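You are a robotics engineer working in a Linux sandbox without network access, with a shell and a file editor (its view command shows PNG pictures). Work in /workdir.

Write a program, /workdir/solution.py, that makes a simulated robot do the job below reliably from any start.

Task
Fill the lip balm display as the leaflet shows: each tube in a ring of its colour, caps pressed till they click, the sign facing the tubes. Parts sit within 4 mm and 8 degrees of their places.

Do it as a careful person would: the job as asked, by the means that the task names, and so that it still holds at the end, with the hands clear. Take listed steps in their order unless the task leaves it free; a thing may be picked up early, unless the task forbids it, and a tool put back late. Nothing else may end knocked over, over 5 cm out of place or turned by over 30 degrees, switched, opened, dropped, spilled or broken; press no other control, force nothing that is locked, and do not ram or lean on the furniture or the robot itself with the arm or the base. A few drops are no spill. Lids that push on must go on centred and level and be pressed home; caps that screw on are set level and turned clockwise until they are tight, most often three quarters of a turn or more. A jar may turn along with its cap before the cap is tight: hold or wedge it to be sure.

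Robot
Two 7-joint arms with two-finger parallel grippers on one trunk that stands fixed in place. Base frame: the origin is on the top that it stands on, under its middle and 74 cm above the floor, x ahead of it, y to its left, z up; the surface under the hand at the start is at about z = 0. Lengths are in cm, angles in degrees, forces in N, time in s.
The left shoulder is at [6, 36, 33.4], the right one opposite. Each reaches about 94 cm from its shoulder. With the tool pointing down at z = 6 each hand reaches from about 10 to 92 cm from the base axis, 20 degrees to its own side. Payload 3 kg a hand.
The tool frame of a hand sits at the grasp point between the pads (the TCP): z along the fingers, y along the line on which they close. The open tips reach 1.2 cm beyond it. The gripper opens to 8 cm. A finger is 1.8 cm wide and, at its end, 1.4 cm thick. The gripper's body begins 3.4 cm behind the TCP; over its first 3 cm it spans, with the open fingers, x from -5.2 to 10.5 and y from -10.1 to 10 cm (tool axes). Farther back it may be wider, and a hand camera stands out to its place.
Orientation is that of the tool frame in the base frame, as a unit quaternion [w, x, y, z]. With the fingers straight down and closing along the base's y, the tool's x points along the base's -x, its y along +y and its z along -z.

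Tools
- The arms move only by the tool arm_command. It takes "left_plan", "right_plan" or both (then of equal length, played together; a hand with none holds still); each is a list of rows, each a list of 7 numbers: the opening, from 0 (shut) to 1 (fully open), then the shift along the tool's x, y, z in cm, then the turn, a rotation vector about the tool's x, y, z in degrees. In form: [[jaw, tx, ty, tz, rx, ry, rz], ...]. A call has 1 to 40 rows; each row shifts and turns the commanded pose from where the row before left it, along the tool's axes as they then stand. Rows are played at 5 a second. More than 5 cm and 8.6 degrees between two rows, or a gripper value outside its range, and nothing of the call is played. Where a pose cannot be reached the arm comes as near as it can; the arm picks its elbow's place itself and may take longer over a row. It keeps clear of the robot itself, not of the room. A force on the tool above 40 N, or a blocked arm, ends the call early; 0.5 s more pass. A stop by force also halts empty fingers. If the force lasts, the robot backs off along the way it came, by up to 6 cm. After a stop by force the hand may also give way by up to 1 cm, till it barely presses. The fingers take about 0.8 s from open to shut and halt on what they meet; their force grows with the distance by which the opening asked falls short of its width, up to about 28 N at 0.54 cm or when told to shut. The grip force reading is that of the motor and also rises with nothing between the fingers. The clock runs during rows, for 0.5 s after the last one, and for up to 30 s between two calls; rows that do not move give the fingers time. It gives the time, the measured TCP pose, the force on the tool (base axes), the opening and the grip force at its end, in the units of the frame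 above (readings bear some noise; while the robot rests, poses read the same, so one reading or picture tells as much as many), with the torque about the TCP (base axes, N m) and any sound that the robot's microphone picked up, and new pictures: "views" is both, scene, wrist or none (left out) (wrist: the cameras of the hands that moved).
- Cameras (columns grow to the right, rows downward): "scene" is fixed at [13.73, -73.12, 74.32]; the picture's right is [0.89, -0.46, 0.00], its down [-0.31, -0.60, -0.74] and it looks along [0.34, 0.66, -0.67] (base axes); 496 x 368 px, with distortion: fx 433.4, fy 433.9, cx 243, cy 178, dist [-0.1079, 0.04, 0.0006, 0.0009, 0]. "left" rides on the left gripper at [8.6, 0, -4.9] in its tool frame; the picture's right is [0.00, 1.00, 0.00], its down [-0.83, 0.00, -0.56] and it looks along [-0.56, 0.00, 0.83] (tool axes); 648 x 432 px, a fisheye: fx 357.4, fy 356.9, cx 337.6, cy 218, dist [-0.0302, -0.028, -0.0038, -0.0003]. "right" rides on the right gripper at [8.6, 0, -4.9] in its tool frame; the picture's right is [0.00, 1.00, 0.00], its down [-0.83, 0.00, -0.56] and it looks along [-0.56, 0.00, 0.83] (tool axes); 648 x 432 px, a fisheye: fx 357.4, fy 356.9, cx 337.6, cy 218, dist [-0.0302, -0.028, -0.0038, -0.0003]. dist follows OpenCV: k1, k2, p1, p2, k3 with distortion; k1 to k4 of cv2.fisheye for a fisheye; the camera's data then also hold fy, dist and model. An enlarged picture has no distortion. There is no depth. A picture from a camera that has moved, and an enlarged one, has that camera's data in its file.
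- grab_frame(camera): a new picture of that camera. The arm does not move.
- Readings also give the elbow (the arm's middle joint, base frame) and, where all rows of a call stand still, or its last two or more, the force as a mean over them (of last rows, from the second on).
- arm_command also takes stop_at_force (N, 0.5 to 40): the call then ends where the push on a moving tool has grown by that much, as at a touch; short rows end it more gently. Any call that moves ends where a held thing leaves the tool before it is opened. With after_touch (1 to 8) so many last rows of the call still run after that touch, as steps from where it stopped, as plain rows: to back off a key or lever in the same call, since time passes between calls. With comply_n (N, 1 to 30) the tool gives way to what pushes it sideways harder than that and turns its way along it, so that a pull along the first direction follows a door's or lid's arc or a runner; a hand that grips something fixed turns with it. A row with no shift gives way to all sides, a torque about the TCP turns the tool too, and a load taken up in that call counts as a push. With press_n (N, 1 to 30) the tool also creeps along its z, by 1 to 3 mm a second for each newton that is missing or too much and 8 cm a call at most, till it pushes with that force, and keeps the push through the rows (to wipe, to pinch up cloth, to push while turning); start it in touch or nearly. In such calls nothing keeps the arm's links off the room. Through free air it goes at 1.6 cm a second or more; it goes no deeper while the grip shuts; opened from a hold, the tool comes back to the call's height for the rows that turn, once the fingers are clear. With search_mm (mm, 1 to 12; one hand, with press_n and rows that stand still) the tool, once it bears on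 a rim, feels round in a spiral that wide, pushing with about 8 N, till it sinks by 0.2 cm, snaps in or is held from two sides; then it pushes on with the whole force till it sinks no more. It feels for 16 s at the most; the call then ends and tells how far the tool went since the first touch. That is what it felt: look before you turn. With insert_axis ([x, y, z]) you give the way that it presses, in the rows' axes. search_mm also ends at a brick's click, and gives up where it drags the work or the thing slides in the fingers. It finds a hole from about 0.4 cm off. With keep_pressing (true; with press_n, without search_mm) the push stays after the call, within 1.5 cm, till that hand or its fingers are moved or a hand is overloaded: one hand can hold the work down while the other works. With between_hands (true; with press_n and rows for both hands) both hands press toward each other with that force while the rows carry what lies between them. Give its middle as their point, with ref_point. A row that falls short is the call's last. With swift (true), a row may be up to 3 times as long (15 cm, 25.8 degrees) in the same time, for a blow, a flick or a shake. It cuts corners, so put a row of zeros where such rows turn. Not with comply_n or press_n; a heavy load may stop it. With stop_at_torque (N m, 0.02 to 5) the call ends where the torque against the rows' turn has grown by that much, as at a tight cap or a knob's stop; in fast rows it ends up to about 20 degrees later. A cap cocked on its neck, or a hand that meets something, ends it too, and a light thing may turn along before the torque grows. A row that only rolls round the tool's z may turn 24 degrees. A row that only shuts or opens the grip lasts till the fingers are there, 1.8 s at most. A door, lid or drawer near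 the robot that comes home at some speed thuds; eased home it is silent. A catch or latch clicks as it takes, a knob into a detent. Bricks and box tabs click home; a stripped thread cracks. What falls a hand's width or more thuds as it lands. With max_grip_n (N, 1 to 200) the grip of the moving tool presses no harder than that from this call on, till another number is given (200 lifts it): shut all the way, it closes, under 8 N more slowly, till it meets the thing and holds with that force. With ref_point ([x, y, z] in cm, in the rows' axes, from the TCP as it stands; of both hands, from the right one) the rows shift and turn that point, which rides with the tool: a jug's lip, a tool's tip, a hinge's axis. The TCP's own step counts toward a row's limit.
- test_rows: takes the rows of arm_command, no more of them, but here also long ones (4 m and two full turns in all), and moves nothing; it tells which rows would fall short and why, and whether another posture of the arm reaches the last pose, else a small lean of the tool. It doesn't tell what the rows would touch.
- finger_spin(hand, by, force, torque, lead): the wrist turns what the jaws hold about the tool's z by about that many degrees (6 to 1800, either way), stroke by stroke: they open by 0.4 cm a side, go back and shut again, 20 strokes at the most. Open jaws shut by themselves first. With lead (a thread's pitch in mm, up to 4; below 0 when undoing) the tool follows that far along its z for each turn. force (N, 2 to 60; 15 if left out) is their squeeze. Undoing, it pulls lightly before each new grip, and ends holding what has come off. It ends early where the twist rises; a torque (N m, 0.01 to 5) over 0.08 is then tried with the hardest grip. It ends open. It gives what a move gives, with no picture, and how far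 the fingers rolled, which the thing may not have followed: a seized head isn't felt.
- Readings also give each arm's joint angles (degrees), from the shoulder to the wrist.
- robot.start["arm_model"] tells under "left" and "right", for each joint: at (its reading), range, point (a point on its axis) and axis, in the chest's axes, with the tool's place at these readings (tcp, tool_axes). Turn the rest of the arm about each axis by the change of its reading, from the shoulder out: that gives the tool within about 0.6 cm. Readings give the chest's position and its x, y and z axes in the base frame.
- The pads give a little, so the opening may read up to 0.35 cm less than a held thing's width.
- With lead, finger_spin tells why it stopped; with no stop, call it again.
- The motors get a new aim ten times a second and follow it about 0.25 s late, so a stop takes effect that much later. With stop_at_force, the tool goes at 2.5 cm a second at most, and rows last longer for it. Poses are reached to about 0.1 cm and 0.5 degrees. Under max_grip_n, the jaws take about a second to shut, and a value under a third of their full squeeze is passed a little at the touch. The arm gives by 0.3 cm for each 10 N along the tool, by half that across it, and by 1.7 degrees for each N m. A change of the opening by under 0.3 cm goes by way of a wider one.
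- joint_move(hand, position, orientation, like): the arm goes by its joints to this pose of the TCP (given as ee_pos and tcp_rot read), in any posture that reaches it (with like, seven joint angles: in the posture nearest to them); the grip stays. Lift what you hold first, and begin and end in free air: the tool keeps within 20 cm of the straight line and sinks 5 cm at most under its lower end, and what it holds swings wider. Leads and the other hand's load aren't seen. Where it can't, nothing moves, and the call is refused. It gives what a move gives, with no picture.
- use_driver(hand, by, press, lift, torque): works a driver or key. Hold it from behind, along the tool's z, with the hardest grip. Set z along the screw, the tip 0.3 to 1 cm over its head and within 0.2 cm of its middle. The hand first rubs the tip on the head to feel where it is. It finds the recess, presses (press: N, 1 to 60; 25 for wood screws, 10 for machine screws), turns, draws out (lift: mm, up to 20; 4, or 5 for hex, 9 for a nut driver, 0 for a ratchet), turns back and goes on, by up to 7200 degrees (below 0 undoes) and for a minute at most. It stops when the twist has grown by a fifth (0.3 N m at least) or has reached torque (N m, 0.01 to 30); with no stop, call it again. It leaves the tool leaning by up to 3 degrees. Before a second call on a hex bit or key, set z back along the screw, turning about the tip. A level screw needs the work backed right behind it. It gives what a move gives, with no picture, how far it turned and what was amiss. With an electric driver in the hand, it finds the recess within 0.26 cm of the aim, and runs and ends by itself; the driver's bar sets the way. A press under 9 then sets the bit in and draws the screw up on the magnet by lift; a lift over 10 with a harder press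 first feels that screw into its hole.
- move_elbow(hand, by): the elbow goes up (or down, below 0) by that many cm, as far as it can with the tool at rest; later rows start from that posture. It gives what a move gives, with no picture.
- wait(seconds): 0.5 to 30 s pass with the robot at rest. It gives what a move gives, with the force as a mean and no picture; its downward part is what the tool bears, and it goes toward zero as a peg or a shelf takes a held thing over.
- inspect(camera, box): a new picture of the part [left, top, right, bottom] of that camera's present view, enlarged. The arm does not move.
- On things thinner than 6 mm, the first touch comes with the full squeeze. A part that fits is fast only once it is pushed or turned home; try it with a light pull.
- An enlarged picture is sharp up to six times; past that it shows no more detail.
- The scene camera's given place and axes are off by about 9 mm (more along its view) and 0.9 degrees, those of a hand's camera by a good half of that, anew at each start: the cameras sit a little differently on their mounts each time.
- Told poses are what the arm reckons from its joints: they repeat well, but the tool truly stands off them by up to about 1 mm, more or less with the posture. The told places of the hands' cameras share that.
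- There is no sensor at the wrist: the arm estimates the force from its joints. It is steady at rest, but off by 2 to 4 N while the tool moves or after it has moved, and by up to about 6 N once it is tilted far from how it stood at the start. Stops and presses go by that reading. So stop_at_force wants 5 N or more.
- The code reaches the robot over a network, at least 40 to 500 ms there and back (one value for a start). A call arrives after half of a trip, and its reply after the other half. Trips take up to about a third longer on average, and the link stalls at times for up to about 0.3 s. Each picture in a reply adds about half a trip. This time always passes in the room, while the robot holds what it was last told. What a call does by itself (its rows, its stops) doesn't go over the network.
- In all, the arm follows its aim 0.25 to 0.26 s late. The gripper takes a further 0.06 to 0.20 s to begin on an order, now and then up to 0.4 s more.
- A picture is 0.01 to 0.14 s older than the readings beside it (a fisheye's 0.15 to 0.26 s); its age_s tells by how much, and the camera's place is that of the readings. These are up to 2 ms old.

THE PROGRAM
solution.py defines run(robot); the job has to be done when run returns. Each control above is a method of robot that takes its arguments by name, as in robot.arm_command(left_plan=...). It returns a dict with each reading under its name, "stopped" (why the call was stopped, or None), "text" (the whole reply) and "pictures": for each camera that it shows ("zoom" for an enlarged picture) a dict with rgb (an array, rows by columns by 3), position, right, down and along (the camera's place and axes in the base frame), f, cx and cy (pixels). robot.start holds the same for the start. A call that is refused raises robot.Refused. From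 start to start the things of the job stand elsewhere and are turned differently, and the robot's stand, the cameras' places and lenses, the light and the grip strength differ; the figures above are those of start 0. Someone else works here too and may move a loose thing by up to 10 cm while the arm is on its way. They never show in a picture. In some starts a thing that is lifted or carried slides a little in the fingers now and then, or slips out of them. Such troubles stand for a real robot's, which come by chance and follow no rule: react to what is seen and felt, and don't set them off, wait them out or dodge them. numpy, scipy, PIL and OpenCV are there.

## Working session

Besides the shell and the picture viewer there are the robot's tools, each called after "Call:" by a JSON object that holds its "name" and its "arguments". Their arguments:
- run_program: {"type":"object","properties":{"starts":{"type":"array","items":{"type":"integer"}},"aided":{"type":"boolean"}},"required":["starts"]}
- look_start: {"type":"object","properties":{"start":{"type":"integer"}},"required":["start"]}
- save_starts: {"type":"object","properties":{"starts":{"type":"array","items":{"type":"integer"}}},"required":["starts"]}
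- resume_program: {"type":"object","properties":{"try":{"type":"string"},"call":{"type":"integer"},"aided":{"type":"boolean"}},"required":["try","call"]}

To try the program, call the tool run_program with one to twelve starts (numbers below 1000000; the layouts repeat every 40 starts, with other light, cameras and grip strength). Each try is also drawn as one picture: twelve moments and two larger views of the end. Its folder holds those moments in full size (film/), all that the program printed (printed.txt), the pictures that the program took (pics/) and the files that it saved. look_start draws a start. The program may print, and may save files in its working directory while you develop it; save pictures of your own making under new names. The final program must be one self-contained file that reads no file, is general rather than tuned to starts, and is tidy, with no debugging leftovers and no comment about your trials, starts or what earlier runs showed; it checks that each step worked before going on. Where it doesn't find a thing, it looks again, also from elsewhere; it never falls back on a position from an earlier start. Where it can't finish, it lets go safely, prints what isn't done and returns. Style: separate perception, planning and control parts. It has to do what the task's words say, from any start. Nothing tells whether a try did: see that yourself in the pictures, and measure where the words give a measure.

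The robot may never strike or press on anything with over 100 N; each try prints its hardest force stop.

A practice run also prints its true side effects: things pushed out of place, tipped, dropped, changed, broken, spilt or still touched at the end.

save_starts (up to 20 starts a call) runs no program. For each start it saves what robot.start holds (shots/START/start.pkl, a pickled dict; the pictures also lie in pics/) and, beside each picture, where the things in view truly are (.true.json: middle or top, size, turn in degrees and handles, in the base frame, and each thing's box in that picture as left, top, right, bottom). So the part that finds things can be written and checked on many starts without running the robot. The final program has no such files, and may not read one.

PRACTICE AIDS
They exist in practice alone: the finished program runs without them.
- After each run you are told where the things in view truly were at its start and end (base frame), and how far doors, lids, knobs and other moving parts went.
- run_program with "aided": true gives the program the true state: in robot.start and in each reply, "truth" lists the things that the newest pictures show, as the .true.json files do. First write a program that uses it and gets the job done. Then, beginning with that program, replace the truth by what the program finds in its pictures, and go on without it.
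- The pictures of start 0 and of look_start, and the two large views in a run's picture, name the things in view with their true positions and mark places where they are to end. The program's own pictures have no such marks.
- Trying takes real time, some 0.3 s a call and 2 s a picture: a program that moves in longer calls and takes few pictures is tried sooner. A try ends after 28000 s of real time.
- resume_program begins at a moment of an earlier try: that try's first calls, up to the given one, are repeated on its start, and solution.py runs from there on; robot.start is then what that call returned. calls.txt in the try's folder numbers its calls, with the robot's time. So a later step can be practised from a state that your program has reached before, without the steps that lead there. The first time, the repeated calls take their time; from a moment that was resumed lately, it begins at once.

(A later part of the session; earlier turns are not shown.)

```bash
cd /workdir/dev; tail -n 14 src/2_perception.py; cat src/3_planning.py
```

```text
                axis = UP if turn is None else direction(turn)
                scores = silhouette_score(views, masks, kind, colour, centres, np.tile(axis, (len(centres), 1)))
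                trials += [Part(kind, colour, c, axis, s) for c, s in zip(centres, scores) if s > 0.17]
    parts = []
    while trials:
        first = max(trials, key=lambda p: p.score)
        group = [p for p in trials if p.colour == first.colour and first.shape.distance(p.centre) < 0.6]
        trials = [p for p in trials if p not in group]
        rivals = [max(kin, key=lambda p: p.score)
                  for kin in ([p for p in group if p.upright == up] for up in (True, False)) if kin]
        part = max((settle(views, masks, p) for p in rivals), key=lambda p: p.score + 0.04 * p.upright)
        if part.score > 0.2 and all(other.shape.distance(part.shape.skin(0.5)).min() > -0.3 for other in parts):
            parts.append(part)
    return parts


# =============================================================================
# Planning
# =============================================================================

LENS = np.array([8.6, 0.0, -4.9])
SIGHT = np.array([-0.56, 0.0, 0.83])
SIGN_GRIP = 1.6
TIGHT, ROOMY = 0.25, 1.3
OVER_PARTS = 7.5
WRIST_RADIUS = 6.5
HOVER = 8.0
RELEASE_SLACK = 0.6


class Arm:
    """Kinematics of one arm, from the robot's own description of it."""

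    def __init__(self, name, model, chest):
        self.name = name
        self.zero, self.limits = np.array(model["at"]), np.array(model["range"])
        self.points, self.axes = np.array(model["point"]) + chest, unit(np.array(model["axis"]))
        self.tcp, self.tool = np.array(model["tcp"]) + chest, np.array(model["tool_axes"]).T
        self.shoulder = self.points[0]
        self.sense = np.sign(self.axes[0, 2])
        self.posture_at = lru_cache(maxsize=None)(self.solve)

    def column(self):
        x, y, z = self.shoulder
        return [Rod(np.array([x, y, z / 2]), UP, 8.0, z / 2), Rod(self.shoulder, UP, 10.0, 7.0)]

    def forward(self, joints):
        turns = turned(self.axes * (joints - self.zero)[:, None])
        axes, shift, points, directions = np.eye(3), np.zeros(3), [], []
        for turn, point, axis in zip(turns, self.points, self.axes):
            points.append(axes @ point + shift)
            directions.append(axes @ axis)
            axes = axes @ turn
            shift = points[-1] - axes @ point
        return axes @ self.tcp + shift, axes @ self.tool, np.array(points), np.array(directions)

    def polar(self, pose):
        """Radius and azimuth of the wrist about the arm's base, and the yaw from that azimuth."""
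        offset = pose.at - 21.0 * pose.axes[:, 2] - self.shoulder
        azimuth = heading(offset)
        return np.hypot(*offset[:2]), azimuth, wrap(pose.yaw - azimuth, 45.0 * self.sense)

    def guess(self, pose):
        """A quick price for the wrist's twist and stretch; infinite where plainly out of reach."""
        radius, _, twist = self.polar(pose)
        twist = abs(twist - 45.0 * self.sense)
        if not 26.0 < radius < 81.0 or twist > 175.0:
            return np.inf
        return (twist / 200.0) ** 2 + 0.5 * ramp(radius, 34.0, 26.0) + 0.5 * ramp(radius, 70.0, 81.0)

    def solve(self, x, y, z, yaw, pitch):
        pose = Pose(np.array([x, y, z], float), yaw, pitch)
        if not np.isfinite(self.guess(pose)):
            return None
        _, azimuth, twist = self.polar(pose)
        joints = np.array([self.sense * azimuth, 10.0, 0.0, 110.0, 0.0, 60.0, -self.sense * twist])
        low, high = self.limits.T + [[2.0], [-2.0]]
        low[3] = 42.0
        stiffness = np.array([1.0, 1.0, 0.3, 1.0, 1.0, 1.0, 1.0])
        worst = np.inf
        for _ in range(25):
            at, axes, points, directions = self.forward(joints)
            miss = np.r_[pose.at - at, 20.0 * Rotation.from_matrix(pose.axes @ axes.T).as_rotvec()]
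            size = np.linalg.norm(miss)
            if size < 0.1:
                return joints
            if abs(size - worst) < 0.02 * size:
                break
            worst = size
            slopes = np.vstack([np.cross(directions, at - points).T, 20.0 * directions.T]) * stiffness
            step = np.degrees(stiffness * (slopes.T @ np.linalg.solve(slopes @ slopes.T + np.eye(6), miss)))
            joints = np.clip(joints + step * min(1.0, 30.0 / np.abs(step).max()), low, high)
        return None

    def posture(self, pose):
        return self.posture_at(*np.rint(pose.at), round(wrap(pose.yaw)), round(pose.pitch))

    def strain(self, joints):
        """Grows as joints come near their ends or the arm near its full stretch."""
        margins = np.minimum(joints - self.limits[:, 0], self.limits[:, 1] - joints)
        return float(ramp(margins, 30.0, 5.0).sum() + ramp(joints[3], 70.0, 45.0) + abs(joints[2]) / 60.0)

    def wrist_points(self, joints):
        """Middles of balls of WRIST_RADIUS that cover the wrist and the end of the forearm."""
        at, axes, points, directions = self.forward(joints)
        forearm = np.linspace(points[3], points[4], 6)[3:]
        return np.vstack([forearm + 5.0 * directions[5], forearm - 5.0 * directions[5],
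                          at - np.array([[20.0], [25.0]]) * axes[:, 2]])

    def sweep(self, start, goal):
        """Poses from start to goal on a way that bends round the arm's base."""
        ends = np.array([[*self.polar(p), p.pitch, p.at[2], p.at[0] - 21.0 * p.axes[0, 2]] for p in (start, goal)])
        change = ends[1] - ends[0]
        count = max(norms(goal.at - start.at) / 3.3, np.hypot(change[1] + change[2], change[3]) / 8.0)
        poses = []
        for radius, azimuth, twist, pitch, z, ahead in np.linspace(*ends, int(count) + 2)[1:]:
            wrist = self.shoulder + radius * direction(azimuth)
            wrist[0] = min(wrist[0], max(ahead, FAR_LIMIT - 13.0))
            pose = Pose(wrist, azimuth + twist, pitch)
            poses.append(pose.shifted(21.0 * pose.axes[:, 2]).at_height(z))
        return poses

    def drawn_in(self, pose):
        """A pose high up near this one, where the arm has room on all sides."""
        radius, azimuth, twist = self.polar(pose)
        at = self.shoulder + np.clip(radius, 40.0, 50.0) * direction(azimuth)
        return Pose(at, azimuth + twist).at_height(31.0)


def robot_shapes(arms):
    """The arms' columns, and the stand between them."""
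    stand = [Rod(2.5 * UP, UP, 5.5, 2.5), Rod(35.0 * UP, UP, 3.0, 35.0),
             Box(np.array([1.5, 0.0, 6.0]), np.eye(3), np.array([7.5, 3.0, 6.0]))]
    return stand + [shape for arm in arms for shape in arm.column()]


@lru_cache(maxsize=None)
def finger_points(gap):
    points = []
    for z in spread(-3.4, 1.2, 0.46):
        half = np.array([np.interp(z, [-2.4, 0.0], [1.1, 0.9]), np.interp(z, [-2.4, 0.0], [1.3, 0.7]), 0.0])
        ring = Box(np.array([0.0, gap / 2 + half[1], z]), np.eye(3), half + [0, 0, 1e-3]).skin(0.45)
        ring = ring[ring[:, 2] > z]
        edge = (np.abs(ring[:, :2] - [0.0, gap / 2 + half[1]]) > half[:2] - 1e-6).any(1)
        points.append(ring if z > 1.1 else ring[edge])
    points = np.vstack(points)
    return np.vstack([points, points * [1, -1, 1]])


@lru_cache(maxsize=None)
def body_points():
    """The hand behind its fingers: palm, side box, camera and its stalk, last link."""
    boxes = (((-2.1, -10.2, -7.0), (2.1, 10.2, -3.4)), ((-3.2, -10.2, -11.0), (3.2, 10.2, -7.0)),
             ((-5.2, -1.9, -8.4), (-2.1, 1.9, -4.2)), ((7.2, -2.4, -8.6), (9.6, 2.4, -4.7)),
             ((9.6, -2.4, -8.6), (11.0, 2.4, -5.8)), ((3.0, -1.5, -10.5), (7.2, 1.5, -7.2)))
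    shapes = [Box((np.add(a, b)) / 2, np.eye(3), np.subtract(b, a) / 2) for a, b in boxes]
    shapes.append(Rod(np.array([0.0, 0.0, -16.0]), UP, 5.0, 5.0))
    points = [shape.skin(0.7 if shape.centre[2] > -7.5 else 1.2) for shape in shapes]
    points = np.vstack(points)
    return points[np.min([shape.distance(points) for shape in shapes], axis=0) > -1e-3]


def crowding(rooms):
    """The price of having so little room; infinite where it is too little."""
    return np.where(rooms >= TIGHT, 2.0 * ramp(rooms, ROOMY, TIGHT), np.inf)


class Cloud:
    """Points that ride with the tool, in bunches for quick tests of many poses."""

    def __init__(self, points):
        cells = np.unique(np.floor(points / 2.4), axis=0, return_inverse=True)[1].ravel()
        bunches = [points[cells == k] for k in range(cells.max() + 1)]
        size = max(len(bunch) for bunch in bunches)
        self.points = np.array([np.resize(bunch, (size, 3)) for bunch in bunches])
        self.middles = (self.points.max(1) + self.points.min(1)) / 2
        self.radii = norms(self.points - self.middles[:, None]).max(1)

    def distances(self, poses, shapes, limit):
        """For each pose the distance to the nearest shape, or limit if that is less."""
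        at, axes = np.array([p.at for p in poses]), np.array([p.axes for p in poses])
        middles = at[:, None] + self.middles @ axes.transpose(0, 2, 1)
        best = np.full(len(poses), float(limit))
        for shape in shapes:
            if norms(at - shape.centre).min() < shape.span + 22.0:
                rough = shape.distance(middles)
                best = np.minimum(best, (rough + self.radii).min(1))
                k, bunch = np.nonzero((rough - self.radii < best[:, None]) & (best[:, None] > 0.0))
                if len(k):
                    points = at[k, None] + self.points[bunch] @ axes[k].transpose(0, 2, 1)
                    np.minimum.at(best, k, shape.distance(points).min(1))
        return best


@lru_cache(maxsize=None)
def hand_clouds(gap):
    return Cloud(finger_points(gap)), Cloud(body_points())


def in_hand(thing, at, axes):
    return thing.moved(axes.T, -axes.T @ at)


def holding_pose(load, centre, yaw, lean=0.0):
    """The tool pose that has the load's middle at centre, its axis leaning by lean."""
    axis = FINGERS_DOWN @ load.axis
    pose = Pose(centre, yaw, wrap(lean - np.degrees(np.arctan2(axis[0], axis[2]))))
    return pose.shifted(-pose.axes @ load.centre)


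def lowest(shape):
    return float(shape.skin(1.0)[:, 2].min())


def squared(thing, pose):
    """The thing in the tool's frame once the pads have closed on it and squared it."""
    load = in_hand(thing, pose.at, pose.axes)
    if load.kind == "sign":
        return load
    keep = np.array([0, 1, 0]) if abs(load.axis[1]) > 0.8 else np.array([1, 0, 1])
    return replace(load, centre=load.centre * [1, 0, 1], axis=unit(load.axis * keep))


def width_across(load):
    """The width along the closing line of a thing that is given in the tool's frame."""
    if load.kind == "sign":
        return 2 * SIGN_HALF[1]
    along = min(abs(load.axis[1]), 1.0)
    return LENGTH[load.kind] * along + 2 * RADIUS[load.kind] * np.sqrt(1.0 - along ** 2)


@dataclass(eq=False)
class Grasp:
    arm: Arm
    thing: object
    pose: Pose
    gap: float
    cost: float

    @property
    def load(self):
        return squared(self.thing, self.pose)

    def following(self, thing):
        """The tool's pose for the same hold on the thing where it now is."""
        if thing.kind == "sign":
            turn = thing.yaw - self.thing.yaw
        else:
            turn = heading(thing.axis) - heading(self.thing.axis) if abs(thing.axis[2]) < 0.9 else 0.0
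        at = thing.centre + about_z(turn) @ (self.pose.at - self.thing.centre)
        return Pose(at, self.pose.yaw + wrap(turn), self.pose.pitch).at_height(self.pose.at[2])

    @property
    def rise(self):
        """How far over its pose the fingers are clear of the thing."""
        tips = (self.pose.at + finger_points(round(self.gap, 1)) @ self.pose.axes.T)[:, 2].min()
        return self.thing.shape.skin(1.0)[:, 2].max() - tips + 0.8


@dataclass(eq=False)
class Transfer:
    """A grasp, and the tool's pose when it lets go: in the seat, or on a free spot."""
    grasp: Grasp
    goal: Pose
    cost: float
    seats: bool


class Planner:
    """Chooses grasps, places and ways that are in reach and touch nothing."""

    def __init__(self, arms, scene):
        self.arms, self.scene = arms, scene

    def rooms(self, poses, gap, obstacles, held=None, limit=ROOMY):
        """For each pose the room round the hand; below 0 where it comes too near the floor."""
        fingers, body = hand_clouds(round(gap, 1))
        floors = [Box(-UP * 50.0, np.eye(3), np.array([500.0, 500.0, 50.0]))] + self.scene.trays
        rooms = np.minimum(fingers.distances(poses, obstacles, limit),
                           body.distances(poses, obstacles + ([held] if held else []), limit))
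        grounded = (fingers.distances(poses, floors, 0.2) < 0.1) | (body.distances(poses, floors, 0.4) < 0.3)
        return np.where(grounded, -1.0, rooms)

    def effort(self, arm, poses):
        """How hard these poses are for the arm, or None where one is out of its reach."""
        others = [s for s in self.scene.large() + [beyond_work()] if norms(s.centre[:2] - arm.shoulder[:2]) > 1.0]
        effort = 0.0
        for pose in poses:
            joints = arm.posture(pose)
            if joints is None:
                return None
            wrist = arm.wrist_points(joints)
            if min(wrist[:, 2].min() - 3.0, *(s.distance(wrist).min() for s in others)) < WRIST_RADIUS:
                return None
            apart = min(norms(wrist - other.shoulder).min() for other in self.arms if other is not arm)
            if apart < 21.0:
                return None
            effort = max(effort, arm.strain(joints) + 1.5 * ramp(apart, 34.0, 21.0))
        return effort

    def best_in_reach(self, arm, poses, costs, count=2):
        """(cost, index) of the cheapest few poses that the arm reaches, also hovering over them."""
        found = []
        guesses = costs + np.array([arm.guess(pose) for pose in poses])
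        for k in np.argsort(guesses):
            if len(found) == count or not np.isfinite(guesses[k]):
                break
            effort = self.effort(arm, [poses[k], poses[k].shifted(HOVER * UP)])
            if effort is not None:
                found.append((guesses[k] + effort, k))
        return found

    @staticmethod
    def hidden_shares(poses, target, shapes):
        """For each pose, how much of a small target other things hide from the camera."""
        eyes = np.array([pose.at + pose.axes @ LENS for pose in poses])[:, None, None]
        points = (target + np.vstack([np.eye(3), -np.eye(3)]) * 0.8)[:, None]
        rays = points + np.linspace(0.05, 0.9, 24)[:, None] * (eyes - points)
        hidden = np.zeros(rays.shape[:2], bool)
        for shape in shapes:
            if shape.distance(target) < 10.0:
                hidden |= shape.distance(rays).min(-1) < 0.0
        return hidden.mean(1)

    # --- Grasps ---

    @staticmethod
    def styles(thing):
        """Ways to hold a thing: the price of their awkwardness, and their poses."""
        def around(pad, yaw, pitch):
            pose = Pose(pad, yaw, pitch)
            return pose.shifted(-PAD_MIDDLE * pose.axes[:, 2])

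        def reach_below(pitch):
            return 0.9 * (np.cos(np.radians(pitch)) + abs(np.sin(np.radians(pitch))))

        def all_round(pad, off, pitch):
            return [around(pad + off * direction(yaw), yaw, pitch) for yaw in np.arange(0.0, 360.0, 10.0)]

        if thing.kind == "sign":
            pad = thing.centre + (SIGN_HALF[2] - SIGN_GRIP) * thing.axis
            for yaw, pitch in product((0.0, 180.0), (0.0, 10.0, -10.0, 20.0, -20.0)):
                yield abs(pitch) / 10.0, lambda a=(pad, thing.yaw + yaw, pitch): [around(*a)]
        elif abs(thing.axis[2]) > 0.9:
            heights = (3.9, 4.35, 2.9) if thing.kind == "tube" else (1.4, 2.0)
            pitches = (0.0, 10.0, -10.0, 20.0, -20.0, 30.0, -30.0, -35.0, 40.0, -40.0, 50.0, 55.0)
            for pitch, k, off in product(pitches, range(len(heights)), (0.0, 0.35, -0.35)):
                height = max(heights[k], reach_below(pitch) + 0.3) - LENGTH[thing.kind] / 2
                price = 0.6 * k + 8.0 * abs(off) + abs(pitch - (0.0 if thing.upright else 45.0)) / 15.0
                yield price, lambda a=(thing.centre + height * UP, off, pitch): all_round(*a)
        else:
            skews = [0.0, 15.0, -15.0, 30.0, -30.0] + ([90.0, 75.0, 105.0] if thing.kind == "cap" else [])
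            stations = (0.3, -0.7) if thing.kind == "tube" else (0.2,)
            pitches = (0.0, 15.0, -15.0, 25.0, -25.0, -33.0, -37.0, 35.0, 45.0, 50.0)
            floor = lowest(thing.shape)
            for skew, side, pitch, station in product(skews, (0.0, 180.0), pitches, stations):
                endwise = abs(skew) > 45.0
                pad = thing.centre + (0.0 if endwise else station) * thing.axis
                pad = pad + max(0.0, floor + reach_below(pitch) + 0.2 - pad[2]) * UP
                righting = 0.0 if endwise else pitch if side == 0.0 else -pitch
                price = (min(abs(skew), abs(skew - 90.0)) / 15.0 + endwise + 0.3 * (station < 0)
                         + (abs(righting - 45.0) / 15.0 if righting > 30.0 else 2.5 + abs(pitch) / 30.0))
                yield price, lambda a=(pad, heading(thing.axis) + side + skew, pitch): [around(*a)]

    def grasps(self, thing, poses, price, arms):
        """The best few of these poses for each arm that touch nothing else and are in reach."""
        arms = [arm for arm in arms if any(np.isfinite(arm.guess(pose)) for pose in poses)]
        if not arms:
            return []
        obstacles = self.scene.obstacles(but=thing)
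        gaps = width_across(in_hand(thing, poses[0].at, poses[0].axes)) + np.array([1.6, 0.8])
        costs = np.array([crowding(self.rooms(poses, gap, obstacles, thing.shape)) for gap in gaps]) + [[0.0], [0.5]]
        cost = price + costs.min(0)
        if thing.kind != "sign" and np.isfinite(cost).any():
            raised = [pose.shifted(3.0 * UP) for pose in poses]
            cost += 2.0 * self.hidden_shares(raised, thing.centre + 0.5 * UP, self.scene.solids(but=thing))
        return [Grasp(arm, thing, poses[k], gaps[costs[:, k].argmin()], total)
                for arm in arms for total, k in self.best_in_reach(arm, poses, cost)]

    # --- Places ---

    def seatings(self, arm, load, seat, ring, count=2):
        """(cost, pose) for the tool with the load in its seat, the best first."""
        if load.kind == "sign":
            yaws, obstacles = [seat.yaw + 180.0 * (load.axes[0, 0] > 0)], self.scene.obstacles(self.scene.sign)
        else:
            yaws, obstacles = self.scene.block.yaw + np.arange(0.0, 360.0, 10.0), self.scene.obstacles(ring=ring)
        poses = [holding_pose(load, seat.centre, yaw) for yaw in yaws]
        costs = crowding(self.rooms(poses, width_across(load) + RELEASE_SLACK, obstacles))
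        if load.kind != "sign":
            costs += 3.0 * self.hidden_shares([pose.shifted(4.0 * UP) for pose in poses],
                                              seat.foot + (HOLE_DEPTH + 0.85) * UP,
                                              self.scene.large() + self.scene.fitted(ring))
        return [(cost, poses[k]) for cost, k in sorted(self.best_in_reach(arm, poses, costs, count))]

    def free_spots(self, thing):
        """Open places on the bare table that both arms reach, the best first."""
        spots = lattice(np.arange(18.0, 55.0, 2.0), np.arange(-30.0, 31.0, 2.0), [1.0])
        obstacles = self.scene.obstacles(but=thing) + self.scene.trays
        room = np.min([shape.distance(spots) for shape in obstacles], axis=0)
        tall = np.min([shape.distance(spots + 6.0 * UP) for shape in obstacles], axis=0)
        radii = np.array([norms(spots[:, :2] - arm.shoulder[:2]) for arm in self.arms])
        awkward = (ramp(radii, 36.0, 28.0) + ramp(radii, 66.0, 76.0)).sum(0)
        away = norms(spots - thing.centre)
        merit = np.minimum(room, 6.0) + 0.5 * np.minimum(tall, 12.0) - 4.0 * awkward - 0.03 * away
        chosen = []
        for k in np.argsort(-merit):
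            if len(chosen) < 8 and room[k] > 2.0 and all(norms(spots[k] - c) > 4.0 for c in chosen):
                chosen.append(spots[k])
        return [spot * [1, 1, 0] for spot in chosen]

    def set_down(self, arm, load, thing):
        """A pose that stands the load up on a free spot, else one that lays it there."""
        obstacles = self.scene.obstacles(but=thing)
        level = holding_pose(load, np.zeros(3), 0.0).pitch
        if abs(load.axis[1]) > 0.8:
            leans = [-level]
        else:
            leans = [-np.sign(level) * a for a in ((0.0, 4.0) if load.kind == "tube" else (0.0, 6.0, 12.0, 18.0))]
            leans += sorted((90.0, -90.0, 70.0, -70.0), key=lambda a: abs(wrap(level + a)) - abs(a))
        spots, cargo = self.free_spots(thing), Cloud(load.shape.skin(0.7))
        for lean in leans:
            model = holding_pose(load, np.zeros(3), 0.0, lean)
            model = model.shifted(-lowest(load.moved(model.axes, model.at).shape) * UP)
            if not -45.0 < model.pitch < 56.0 or self.rooms([model.shifted([-99.0, 0.0, 0.0])], 3.0, [])[0] < 0:
                continue
            for spot in spots:
                poses = [Pose(spot + about_z(yaw) @ model.at, yaw, model.pitch) for yaw in np.arange(0.0, 360.0, 20.0)]
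                rooms = np.minimum(self.rooms(poses, 3.2, obstacles, limit=2.0), cargo.distances(poses, obstacles, 2.0))
                for _, k in sorted(self.best_in_reach(arm, poses, crowding(rooms - 0.5))):
                    return poses[k]
        return None

    def transfers(self, things, seat, ring, refused):
        """Ways to get one of the things into the seat, or else to a better spot, the best first."""
        styles = sorted(((price, thing, poses) for thing in things for price, poses in self.styles(thing)),
                        key=lambda style: style[0])
        seatings = {}

        def straight(price, thing, poses):
            if not (thing.kind == "sign" or thing.upright and price < 2.2):
                return []
            poses = poses()
            load = squared(thing, poses[0])
            key = tuple(np.round([*load.centre, *load.axis, poses[0].yaw], 1))
            if key not in seatings:
                seatings[key] = {arm: self.seatings(arm, load, seat, ring) for arm in self.arms}
            able = [arm for arm in self.arms if seatings[key][arm]]
            return [Transfer(grasp, goal, grasp.cost + cost, True) for grasp in self.grasps(thing, poses, price, able)
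                    for cost, goal in seatings[key][grasp.arm][:1]]

        def by_a_free_spot(price, thing, poses):
            grasps = sorted(self.grasps(thing, poses(), price, self.arms), key=lambda grasp: grasp.cost)
            goals = [self.set_down(grasp.arm, grasp.load, thing) for grasp in grasps]
            return [Transfer(grasp, goal, grasp.cost, False) for grasp, goal in zip(grasps, goals) if goal]

        for way in (straight,) if seat.kind == "sign" else (straight, by_a_free_spot):
            found, enough = [], np.inf
            for style in styles:
                if style[0] > enough:
                    break
                found += [transfer for transfer in way(*style) if not refused(transfer)]
                if found:
                    enough = min(enough, style[0] + min(1.0, min(t.grasp.cost for t in found) - style[0]) - 0.2)
            if found:
                return sorted(found, key=lambda transfer: transfer.cost)
        return []

    # --- Ways ---

    def arch(self, arm, start, goal, gap, load):
        """Legs from start to goal: up, across at the least safe height, and down."""
        obstacles = self.scene.obstacles()
        clouds = [*hand_clouds(round(gap, 1))] + ([Cloud(load.shape.skin(0.7))] if load else [])
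        short = norms((goal.at - start.at)[:2]) < 8.0 and abs(wrap(goal.yaw - start.yaw)) < 12.0
        obstacles.append(Box(-UP * 50.0, np.eye(3), np.array([500.0, 500.0, 49.0 + (3.0 if short else OVER_PARTS)])))
        for height in np.arange(min(start.at[2], goal.at[2]), 36.0, 1.5):
            first, last = (pose.at_height(max(height, pose.at[2])) for pose in (start, goal))
            across = arm.sweep(first, last)
            needed = [min(1.0, 0.8 * cloud.distances([first, last], obstacles[:-1], 1.25).min()) for cloud in clouds]
            if min(needed) > 0.3 and all(cloud.distances(across, obstacles, 1.1).min() > room
                                         for cloud, room in zip(clouds, needed)):
                return [[first], across, [goal]]
        return None

    def route(self, arm, start, goal, gap, load):
        """Legs from start to goal, if need be by way of poses high up and drawn in."""
        legs = self.arch(arm, start, goal, gap, load)
        if legs:
            return legs
        first, last = arm.drawn_in(start), arm.drawn_in(goal)
        away, back = self.arch(arm, start, first, gap, load), self.arch(arm, last, goal, gap, load)
        return away + [arm.sweep(first, last)] + back if away and back else None

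    def lookout(self, grasp):
        """A pose above a grasp from which the camera looks steeply down on the thing."""
        lean = 0.0 if grasp.thing.kind == "sign" else ramp(grasp.pose.pitch, 25.0, 0.0)
        poses = [grasp.pose.shifted(rise * UP + lean * back * direction(grasp.pose.yaw))
                 for back, rise in product((5.0, 2.5, 0.0), (7.0, 9.0, 12.0))]
        for pose, room in zip(poses, self.rooms(poses, grasp.gap, self.scene.obstacles())):
            if room >= ROOMY and self.effort(grasp.arm, [pose]) is not None:
                return pose
        return grasp.pose.shifted(HOVER * UP)

    @staticmethod
    def aimed(target, yaw, pitch, distance):
        """The tool pose whose camera looks at target from that distance."""
        pose = Pose(target, yaw, pitch)
        return pose.shifted(-pose.axes @ (LENS + distance * SIGHT))

    def viewpoints(self, arm, target, distances, count):
        """Poses that look at target from ways as different as the arm allows, in order of twist."""
        poses = [self.aimed(target, *way) for way in product(np.arange(0.0, 360.0, 20.0), (0.0, 20.0), distances)]
        rooms = self.rooms(poses, 8.0, self.scene.obstacles(), limit=2.5)
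        rated = [(self.effort(arm, [pose]), pose) for pose, room in zip(poses, rooms) if room > 2.0]
        rated = sorted((r for r in rated if r[0] is not None), key=lambda r: r[0])
        poses = [pose for k, (effort, pose) in enumerate(rated) if effort < 0.8 or k < 2 * count]
        chosen = poses[:1]
        while len(chosen) < min(count, len(poses)):
            chosen.append(max(poses, key=lambda p: min(
                np.linalg.norm(p.axes - c.axes) + 0.02 * norms(p.at - c.at) for c in chosen)))
        return sorted(chosen, key=lambda pose: arm.polar(pose)[2])
```

```bash
cd /workdir/dev; cat src/4_control.py
```

```text
# =============================================================================
# Control
# =============================================================================

class Trouble(Exception):
    """A step did not go as planned."""


class Hand:
    """Moves one arm and takes its camera's pictures."""

    def __init__(self, robot, name):
        self.robot, self.name = robot, name
        self.arm = Arm(name, robot.start["arm_model"][name], np.array(robot.start["chest position"]))
        self.camera = Camera()
        self.reading = robot.start
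        self.opening = 8.0
        self.load = None
        self.parked = False
        self.first_view = self.view(robot.start["pictures"][name])

    @property
    def at(self):
        return np.array(self.reading[f"{self.name}_ee_pos"])

    @property
    def axes(self):
        w, x, y, z = self.reading[f"{self.name}_tcp_rot"]
        return Rotation.from_quat([x, y, z, w]).as_matrix()

    @property
    def gap(self):
        return self.reading[f"{self.name}_finger_gap"]

    @property
    def force(self):
        return np.array(self.reading[f"{self.name}_ft_force"])

    @property
    def joints(self):
        return np.array(self.reading[f"{self.name}_joint angles"])

    @property
    def pose(self):
        yaw = heading(self.axes[:, 1]) - 90.0
        fingers = self.axes[:, 2] @ about_z(yaw)
        return Pose(self.at, yaw, float(np.degrees(np.arctan2(-fingers[0], -fingers[2]))))

    @property
    def held(self):
        """The load in the base frame."""
        return self.load.moved(self.axes, self.at)

    def rows(self, poses, step, turn=8.3):
        """Rows from where the tool is through the poses."""
        rows, at, axes = [], self.at, self.axes
        for pose in poses:
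            spin = Rotation.from_matrix(axes.T @ pose.axes).as_rotvec(degrees=True)
            count = int(max(norms(pose.at - at) / step, norms(spin) / turn)) + 1
            for _ in range(count):
                rows.append([self.opening / 8.0, *((pose.at - at) @ axes / count), *(spin / count)])
                axes = axes @ turned(spin / count)
            at = pose.at
        return [[float(value) for value in row] for row in rows]

    def still(self, count):
        return [[self.opening / 8.0, 0.0, 0.0, 0.0, 0.0, 0.0, 0.0]] * count

    def play(self, rows, **options):
        """Play rows. Gives the reason if they were stopped."""
        self.parked = False
        for first in range(0, len(rows), 40):
            self.reading = self.robot.arm_command(**{f"{self.name}_plan": rows[first:first + 40]},
                                                  views="none", **options)
            if self.reading["stopped"]:
                break
        if self.load and self.gap < 0.5 * width_across(self.load):
            raise Trouble(f"the {self.load.name} slipped from the fingers")
        return self.reading["stopped"]

    def go(self, *poses, step=4.6):
        """Move through free air, and make sure that the tool got there."""
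        for way in (poses, poses[-1:]):
            stopped = self.play(self.rows(way, step) + self.still(2))
            if stopped:
                raise Trouble(f"the {self.name} arm was stopped: {stopped}")
            miss = norms(self.at - poses[-1].at)
            if miss < 0.5:
                return
            if miss > 3.0:
                break
        raise Trouble(f"the {self.name} arm fell short")

    def lower(self, pose, force, step=0.2):
        """Go gently to a pose, or till something pushes back. Tells whether it did."""
        return bool(self.play(self.rows([pose], step) + self.still(1), stop_at_force=force))

    def nudge(self, rise, step=0.2, **options):
        """Raise the commanded pose straight up, whatever the tool bears."""
        count = int(abs(rise) / step) + 1
        shift = [float(value) for value in self.axes[2] * rise / count]
        return bool(self.play([[self.opening / 8.0, *shift, 0.0, 0.0, 0.0]] * count + self.still(1), **options))

    def set_opening(self, opening):
        self.opening = float(np.clip(opening, 0.0, 8.0))
        self.play(self.still(2))

    def let_go(self):
        self.load = None
        self.set_opening(self.gap + RELEASE_SLACK + 0.1)

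    def reaches(self, poses):
        rows = self.rows(poses, 60.0, 100.0)[:40]
        while norms(np.array(rows)[:, 1:4]).sum() > 390.0 or norms(np.array(rows)[:, 4:]).sum() > 700.0:
            rows.pop()
        return "every row is in reach" in self.robot.test_rows(**{f"{self.name}_plan": rows})["text"]

    def unwind(self):
        """Take the arm's plain posture, elbow up, with the tool where it is."""
        joints = self.arm.posture(self.pose)
        if joints is not None:
            with suppress(self.robot.Refused):
                self.reading = self.robot.joint_move(hand=self.name, position=self.reading[f"{self.name}_ee_pos"],
                                                     orientation=self.reading[f"{self.name}_tcp_rot"],
                                                     like=joints.tolist())

    def view(self, picture):
        return View(picture, self.camera, self.at, self.axes, self.gap)

    def look(self, target=None, radius=None):
        """The whole picture, or an enlarged one of radius round target."""
        if target is None:
            return self.view(self.robot.grab_frame(camera=self.name)["pictures"][self.name])
        first = self.first_view
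        local = (target - self.at) @ self.axes
        middle = first.project(first.tool_at + first.tool_axes @ local)
        half = int(np.clip(first.focal[0] * radius / norms(local - LENS), 54, 214))
        column, row = np.clip(middle, half, np.array(first.size[::-1]) - half).astype(int)
        box = [int(v) for v in (column - half, row - half, column + half, row + half)]
        return self.view(self.robot.inspect(camera=self.name, box=box)["pictures"]["zoom"])


class Job:
    """Does the steps of the leaflet in order, and checks each of them."""
    SURVEY = [(53.0, 14.0, -90.0), (38.0, 14.0, 0.0), (24.0, 14.0, 0.0),
              (24.0, 42.0, 0.0), (38.0, 42.0, 0.0), (53.0, 42.0, -90.0)]
    ATTEMPTS = 6

    def __init__(self, robot):
        self.hands = {name: Hand(robot, name) for name in HANDS}
        arms = [hand.arm for hand in self.hands.values()]
        self.scene = Scene(robot_shapes(arms))
        self.planner = Planner(arms, self.scene)
        self.sign_fitted = False

    # --- Getting about ---

    def travel(self, hand, goal):
        legs = self.planner.route(hand.arm, hand.pose, goal, max(hand.opening, hand.gap), hand.load)
        if legs is None:
            raise Trouble("there is no free way")
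        for leg in legs:
            if len(leg) > 1 or norms(leg[0].at - hand.at) > 0.3 or np.abs(leg[0].axes - hand.axes).max() > 0.03:
                hand.go(*leg)

    def can_visit(self, hand, *stops):
        """Whether the arm gets from where it is to each of the poses in turn."""
        poses = []
        for start, stop in zip((hand.pose, *stops), stops):
            legs = self.planner.route(hand.arm, start.shifted(3.0 * UP), stop.shifted(3.0 * UP), 3.0, hand.load)
            if legs is None:
                return False
            poses += [pose for leg in legs for pose in leg[(len(leg) - 1) % 4::4]] + [stop]
        return hand.reaches(poses)

    def fly(self, hand, goal):
        """Go to a pose high over the table, where nothing stands."""
        if hand.at[2] < 24.0:
            self.travel(hand, hand.arm.drawn_in(hand.pose))
        elif hand.at[2] < 29.0 or hand.at[0] > 55.0:
            hand.go(hand.arm.drawn_in(hand.pose))
        hand.go(*hand.arm.sweep(hand.pose, goal))

    def park(self, hand):
        if not hand.parked:
            side = np.sign(hand.arm.shoulder[1])
            self.fly(hand, Pose(hand.arm.shoulder + 40.0 * direction(50.0 * side), 50.0 * side).at_height(32.0))
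            hand.parked = True

    def take_turn(self, hand):
        for other in self.hands.values():
            if other is not hand:
                self.park(other)
        if abs(hand.joints[2]) > 40.0 and not hand.load:
            self.fly(hand, hand.arm.drawn_in(hand.pose))
            hand.unwind()

    # --- Looking ---

    def survey_views(self):
        views = []
        for hand in sorted(self.hands.values(), key=lambda h: h.parked):
            self.take_turn(hand)
            side = np.sign(hand.arm.shoulder[1])
            for x, y, yaw in self.SURVEY[::-1 if hand.parked else 1]:
                pose = Pose(np.array([x, y * side, 38.0]), yaw * side, 30.0)
                self.fly(hand, pose.shifted(-pose.axes @ LENS))
                hand.opening = 8.0
                views.append(hand.look())
        return views

    def views_round(self, hand, target, distances, count, radius=None):
        self.take_turn(hand)
        views = []
        for pose in self.planner.viewpoints(hand.arm, target, distances, count):
            self.travel(hand, pose)
            views.append(hand.look(target, radius) if radius else hand.look())
        return views

    def find_fixtures(self, views):
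        scene = self.scene
        scene.leaflet = None
        if not self.sign_fitted:
            scene.sign = find_sign(views, scene)
            scene.holder = scene.sign.holder() if scene.sign else scene.holder
        scene.leaflet = find_leaflet(views, scene)
        scene.trays = find_trays(views, scene)

    def find_loose(self, views):
        self.scene.loose = self.scene.likeliest(find_parts(views, self.scene))
        self.scene.clutter = find_clutter(views, self.scene)

    def get_to_know(self):
        """Find the block, learn both cameras on it, and then find all else."""
        scene, views = self.scene, self.survey_views()
        own = {hand: [view for view in views if view.camera is hand.camera] for hand in self.hands.values()}
        for hand in own:
            hand.camera.table_tint = table_tint(own[hand])
        scene.block = find_block(views, scene)
        if scene.block is None:
            raise Trouble("the display is not in sight")
        self.find_fixtures(views)
        for hand in sorted(own, key=lambda h: h.parked):
            close = self.views_round(hand, scene.block.place([0.0, -1.0, 3.8]), (21.0, 26.0), 4, 10.0)
            scene.block, support = calibrate(hand.camera, close, own[hand], scene.block)
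            if support < 0.75:
                raise Trouble("the pictures of the display do not agree")
        scene.colours = ring_colours(views, scene.block)
        self.find_fixtures(views)
        self.find_loose(views)

    def look_everywhere(self):
        views = self.survey_views()
        self.find_block_again(views)
        self.find_fixtures(views)
        self.find_loose(views)

    def find_block_again(self, views):
        scene = self.scene
        block, support = measure_block(views, scene.block, scene.fitted(), rough=True)
        if support < 0.5:
            block = find_block(views, scene)
            if block is None:
                raise Trouble("the display is not in sight")
            block, _ = measure_block(views, block, replace(scene, block=block).fitted(), rough=True)
        scene.block = block

    def look_round(self, hand, place):
        """Find the loose parts near a place anew."""
        scene = self.scene
        views = self.views_round(hand, place * [1, 1, 0], (28.0, 33.0), 3)
        if len(views) < 2:
            return self.look_everywhere()
        kept = [part for part in scene.loose if norms((part.centre - place)[:2]) > 13.0]
        scene.loose = scene.likeliest(kept + find_parts(views, scene, place, 13.0))

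    # --- Picking up ---

    def sight_part(self, hand, grasp):
        """Go over the part in two stages, and measure it."""
        scene, known = self.scene, grasp.thing
        self.travel(hand, self.planner.lookout(grasp))
        wide = hand.look()
        seen = find_parts([wide], scene, known.centre, 11.0)
        same = [part for part in seen if part.colour == known.colour and known.shape.distance(part.centre) < 0.0]
        part, support = measure_part([wide], known, scene.solids(but=known), PART_DOUBT, rough=True)
        if not same and support < 0.6:
            scene.loose.remove(known)
            self.look_round(hand, known.centre)
            raise Trouble(f"the {known.name} is no longer where it was")
        strangers = [new for new in seen if new.score > 0.45
                     and all(old.shape.distance(new.centre) > 0.3 for old in scene.loose)]
        if strangers and self.planner.rooms([grasp.pose], grasp.gap, [new.shape for new in strangers])[0] < TIGHT:
            scene.loose += strangers
            raise Trouble(f"something has been put beside the {known.name}")
        self.travel(hand, grasp.following(part).shifted(grasp.rise * UP))
        close = hand.look(part.centre, LENGTH[part.kind] / 2 + 1.5)
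        part, support = measure_part([close], part, scene.solids(but=known), PART_DOUBT)
        if support < 0.45:
            scene.loose.remove(known)
            self.look_round(hand, known.centre)
            raise Trouble(f"the {known.name} does not look as it should")
        return part

    def sight_sign(self, hand, grasp):
        scene, sign = self.scene, grasp.thing
        pose, views = grasp.pose.shifted(HOVER * UP), []
        for spot in (pose.shifted(-6.0 * sign.axes[:, 1]), pose):
            self.travel(hand, spot)
            views.append(hand.look())
        sign, support = measure_sign(views, sign, [], rough=True)
        if support < 0.45:
            self.look_everywhere()
            raise Trouble("the sign is no longer where it was")
        hand.go(grasp.following(sign).shifted(grasp.rise * UP))
        return sign

    def pick(self, hand, grasp):
        scene = self.scene
        hand.opening = grasp.gap
        thing = self.sight_sign(hand, grasp) if grasp.thing.kind == "sign" else self.sight_part(hand, grasp)
        pose = grasp.following(thing)
        hand.go(pose.at_height(hand.at[2] - 0.3))
        if hand.lower(pose, 8.0, 0.4):
            raise Trouble(f"the fingers met something beside the {thing.name}")
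        hand.set_opening(0.0)
        load = squared(thing, hand.pose)
        if not -0.3 < hand.gap - width_across(load) < 0.25 or hand.gap < 0.2:
            hand.set_opening(grasp.gap)
            raise Trouble(f"the fingers missed the {thing.name}")
        hand.load = load
        if thing.kind == "sign":
            scene.sign = None
        else:
            scene.loose.remove(grasp.thing)
        hand.go(hand.pose.shifted(3.5 * UP), step=1.0)

    # --- Fitting ---

    def check_load(self, hand, view):
        load, support = measure_load([view], hand.load, LOAD_DOUBT)
        if support > 0.4:
            hand.load = load
        return support

    def seat(self, kind, ring):
        block = self.scene.block
        if kind == "sign":
            return block.sign_seat()
        return block.seat(ring, kind, self.scene.colours[ring] if kind == "tube" else "white")

    def aim(self, hand, ring, yaw):
        """Measure the load and its seat in one close picture. Gives the seat."""
        scene, kind = self.scene, hand.load.kind
        seat = self.seat(kind, ring)
        mouth = seat.foot + ENTRY[kind] * UP
        view = hand.look() if kind == "sign" else hand.look((mouth + hand.held.centre) / 2, 4.2)
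        self.check_load(hand, view)
        blockers = [hand.held.shape] + scene.fitted(ring)
        if kind == "cap":
            tube, support = measure_part([view], self.seat("tube", ring), blockers + scene.block.shapes(), TUBE_DOUBT)
            return replace(seat, centre=tube.centre + (seat.centre[2] - tube.centre[2]) * tube.axis)
        scene.block, support = measure_block([view], scene.block, blockers, fine=True)
        return self.seat(kind, ring)

    def fit(self, hand, ring):
        """Bring the load into its seat. Tells whether the arm can."""
        scene, kind = self.scene, hand.load.kind
        seatings = self.planner.seatings(hand.arm, hand.load, self.seat(kind, ring), ring, 5)
        goal = next((pose for _, pose in seatings if self.can_visit(hand, pose.shifted(HOVER * UP), pose)), None)
        if goal is None:
            return False
        yaw = goal.yaw
        self.travel(hand, goal.shifted(HOVER * UP))
        view = hand.look()
        self.check_load(hand, view)
        block, support = measure_block([view], scene.block, [hand.held.shape] + scene.fitted(), rough=True)
        if support < 0.5:
            self.find_block_again(self.views_round(hand, scene.block.origin, (30.0, 35.0), 3))
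            raise Trouble("the display is no longer where it was")
        scene.block = block
        seat = self.seat(kind, ring)
        for _ in range(3):
            hand.go(holding_pose(hand.load, seat.centre + (ENTRY[kind] + 1.4) * UP, yaw), step=2.0)
            seat = self.aim(hand, ring, yaw)
            yaw = seat.yaw + 180.0 * (hand.load.axes[0, 0] > 0) if kind == "sign" else yaw
            goal = holding_pose(hand.load, seat.centre, yaw)
            for rise in (0.8, 0.35):
                hand.go(goal.shifted((ENTRY[kind] + rise) * UP))
            hand.lower(goal.shifted((0.25 if kind == "cap" else -0.1) * UP), 9.0)
            if hand.at[2] - goal.at[2] < (0.6 if kind == "cap" else 0.3):
                break
            hand.nudge(ENTRY[kind], 0.5)
        else:
            raise Trouble(f"the {hand.load.name} does not go into its place")
        if kind == "cap":
            self.press_home(hand)
        hand.let_go()
        hand.go(hand.pose.shifted(5.0 * UP), step=1.5)
        if kind == "sign":
            scene.sign, self.sign_fitted = seat, True
        else:
            (scene.tubes if kind == "tube" else scene.caps).add(ring)
        hand.look(seat.centre, 4.5)
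        return True

    def press_home(self, hand):
        """Press the held cap down till it clicks."""
        level, rest, pressed = hand.at[2], hand.force[2], 0.0
        for depth in (0.9, 0.25, 0.25, 0.25):
            stopped = hand.nudge(-depth)
            pressed += depth
            clicked = "snap" in hand.reading["text"]
            if clicked or stopped or hand.force[2] - rest > 32.0:
                break
        if not stopped:
            hand.nudge(pressed - (level - hand.at[2]), 0.4)
        if not clicked:
            raise Trouble("the cap did not click")

    def put_down(self, hand):
        scene = self.scene
        self.check_load(hand, hand.look(hand.held.centre, 4.2))
        goal = self.planner.set_down(hand.arm, hand.load, hand.held)
        if goal is None:
            raise Trouble(f"there is no place for the {hand.load.name}")
        self.travel(hand, goal.shifted(3.0 * UP))
        hand.lower(goal.shifted(-0.1 * UP), 6.0)
        place = hand.held.centre
        hand.let_go()
        hand.go(hand.pose.shifted(HOVER * UP), step=1.5)
        self.look_round(hand, place)

    # --- The order of the job ---

    def wanted(self, seat):
        if seat.kind == "sign":
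            return [self.scene.sign] if self.scene.sign else []
        return [part for part in self.scene.loose if part.name == seat.name]

    def choose(self, seat, ring, tried):
        """The best transfer not yet tried that the robot finds in reach, and its hand."""
        def refused(transfer):
            grasp = transfer.grasp
            return any(grasp.arm is old.arm and norms(grasp.pose.at - old.pose.at) < 1.0
                       and np.abs(grasp.pose.axes - old.pose.axes).max() < 0.1 for old in tried)

        for _ in range(6):
            for transfer in self.planner.transfers(self.wanted(seat), seat, ring, refused)[:4]:
                grasp, hand = transfer.grasp, self.hands[transfer.grasp.arm.name]
                tried.append(grasp)
                self.take_turn(hand)
                if self.can_visit(hand, self.planner.lookout(grasp), grasp.pose, transfer.goal):
                    return hand, transfer
        raise Trouble(f"no {seat.name} can be picked up")

    def attempt(self, kind, ring, tried):
        """One go at a step. Tells whether it is done."""
        seat = self.seat(kind, ring)
        hand = next((hand for hand in self.hands.values() if hand.load), None)
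        if hand is None:
            if not self.wanted(seat):
                self.look_everywhere()
            hand, transfer = self.choose(seat, ring, tried)
            self.pick(hand, transfer.grasp)
            if not transfer.seats:
                self.put_down(hand)
                return False
        if self.fit(hand, ring):
            return True
        self.put_down(hand)
        return False

    def recover(self):
        for hand in self.hands.values():
            if hand.load and hand.gap < 0.5 * width_across(hand.load):
                hand.load = None
            if hand.at[2] < 16.0:
                hand.nudge(4.0, 1.0)

    def complete(self, kind, ring):
        tried = []
        for _ in range(self.ATTEMPTS):
            try:
                if self.attempt(kind, ring, tried):
                    return True
            except Trouble as trouble:
                print(f"{kind} {ring}: {trouble}")
                self.recover()
        return False

    def do(self):
        self.get_to_know()
        steps = [(kind, ring) for row in ROWS for kind in ("tube", "cap") for ring in row] + [("sign", None)]
        for kind, ring in steps:
            if not self.complete(kind, ring):
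                break
        for hand in self.hands.values():
            self.park(hand)
```

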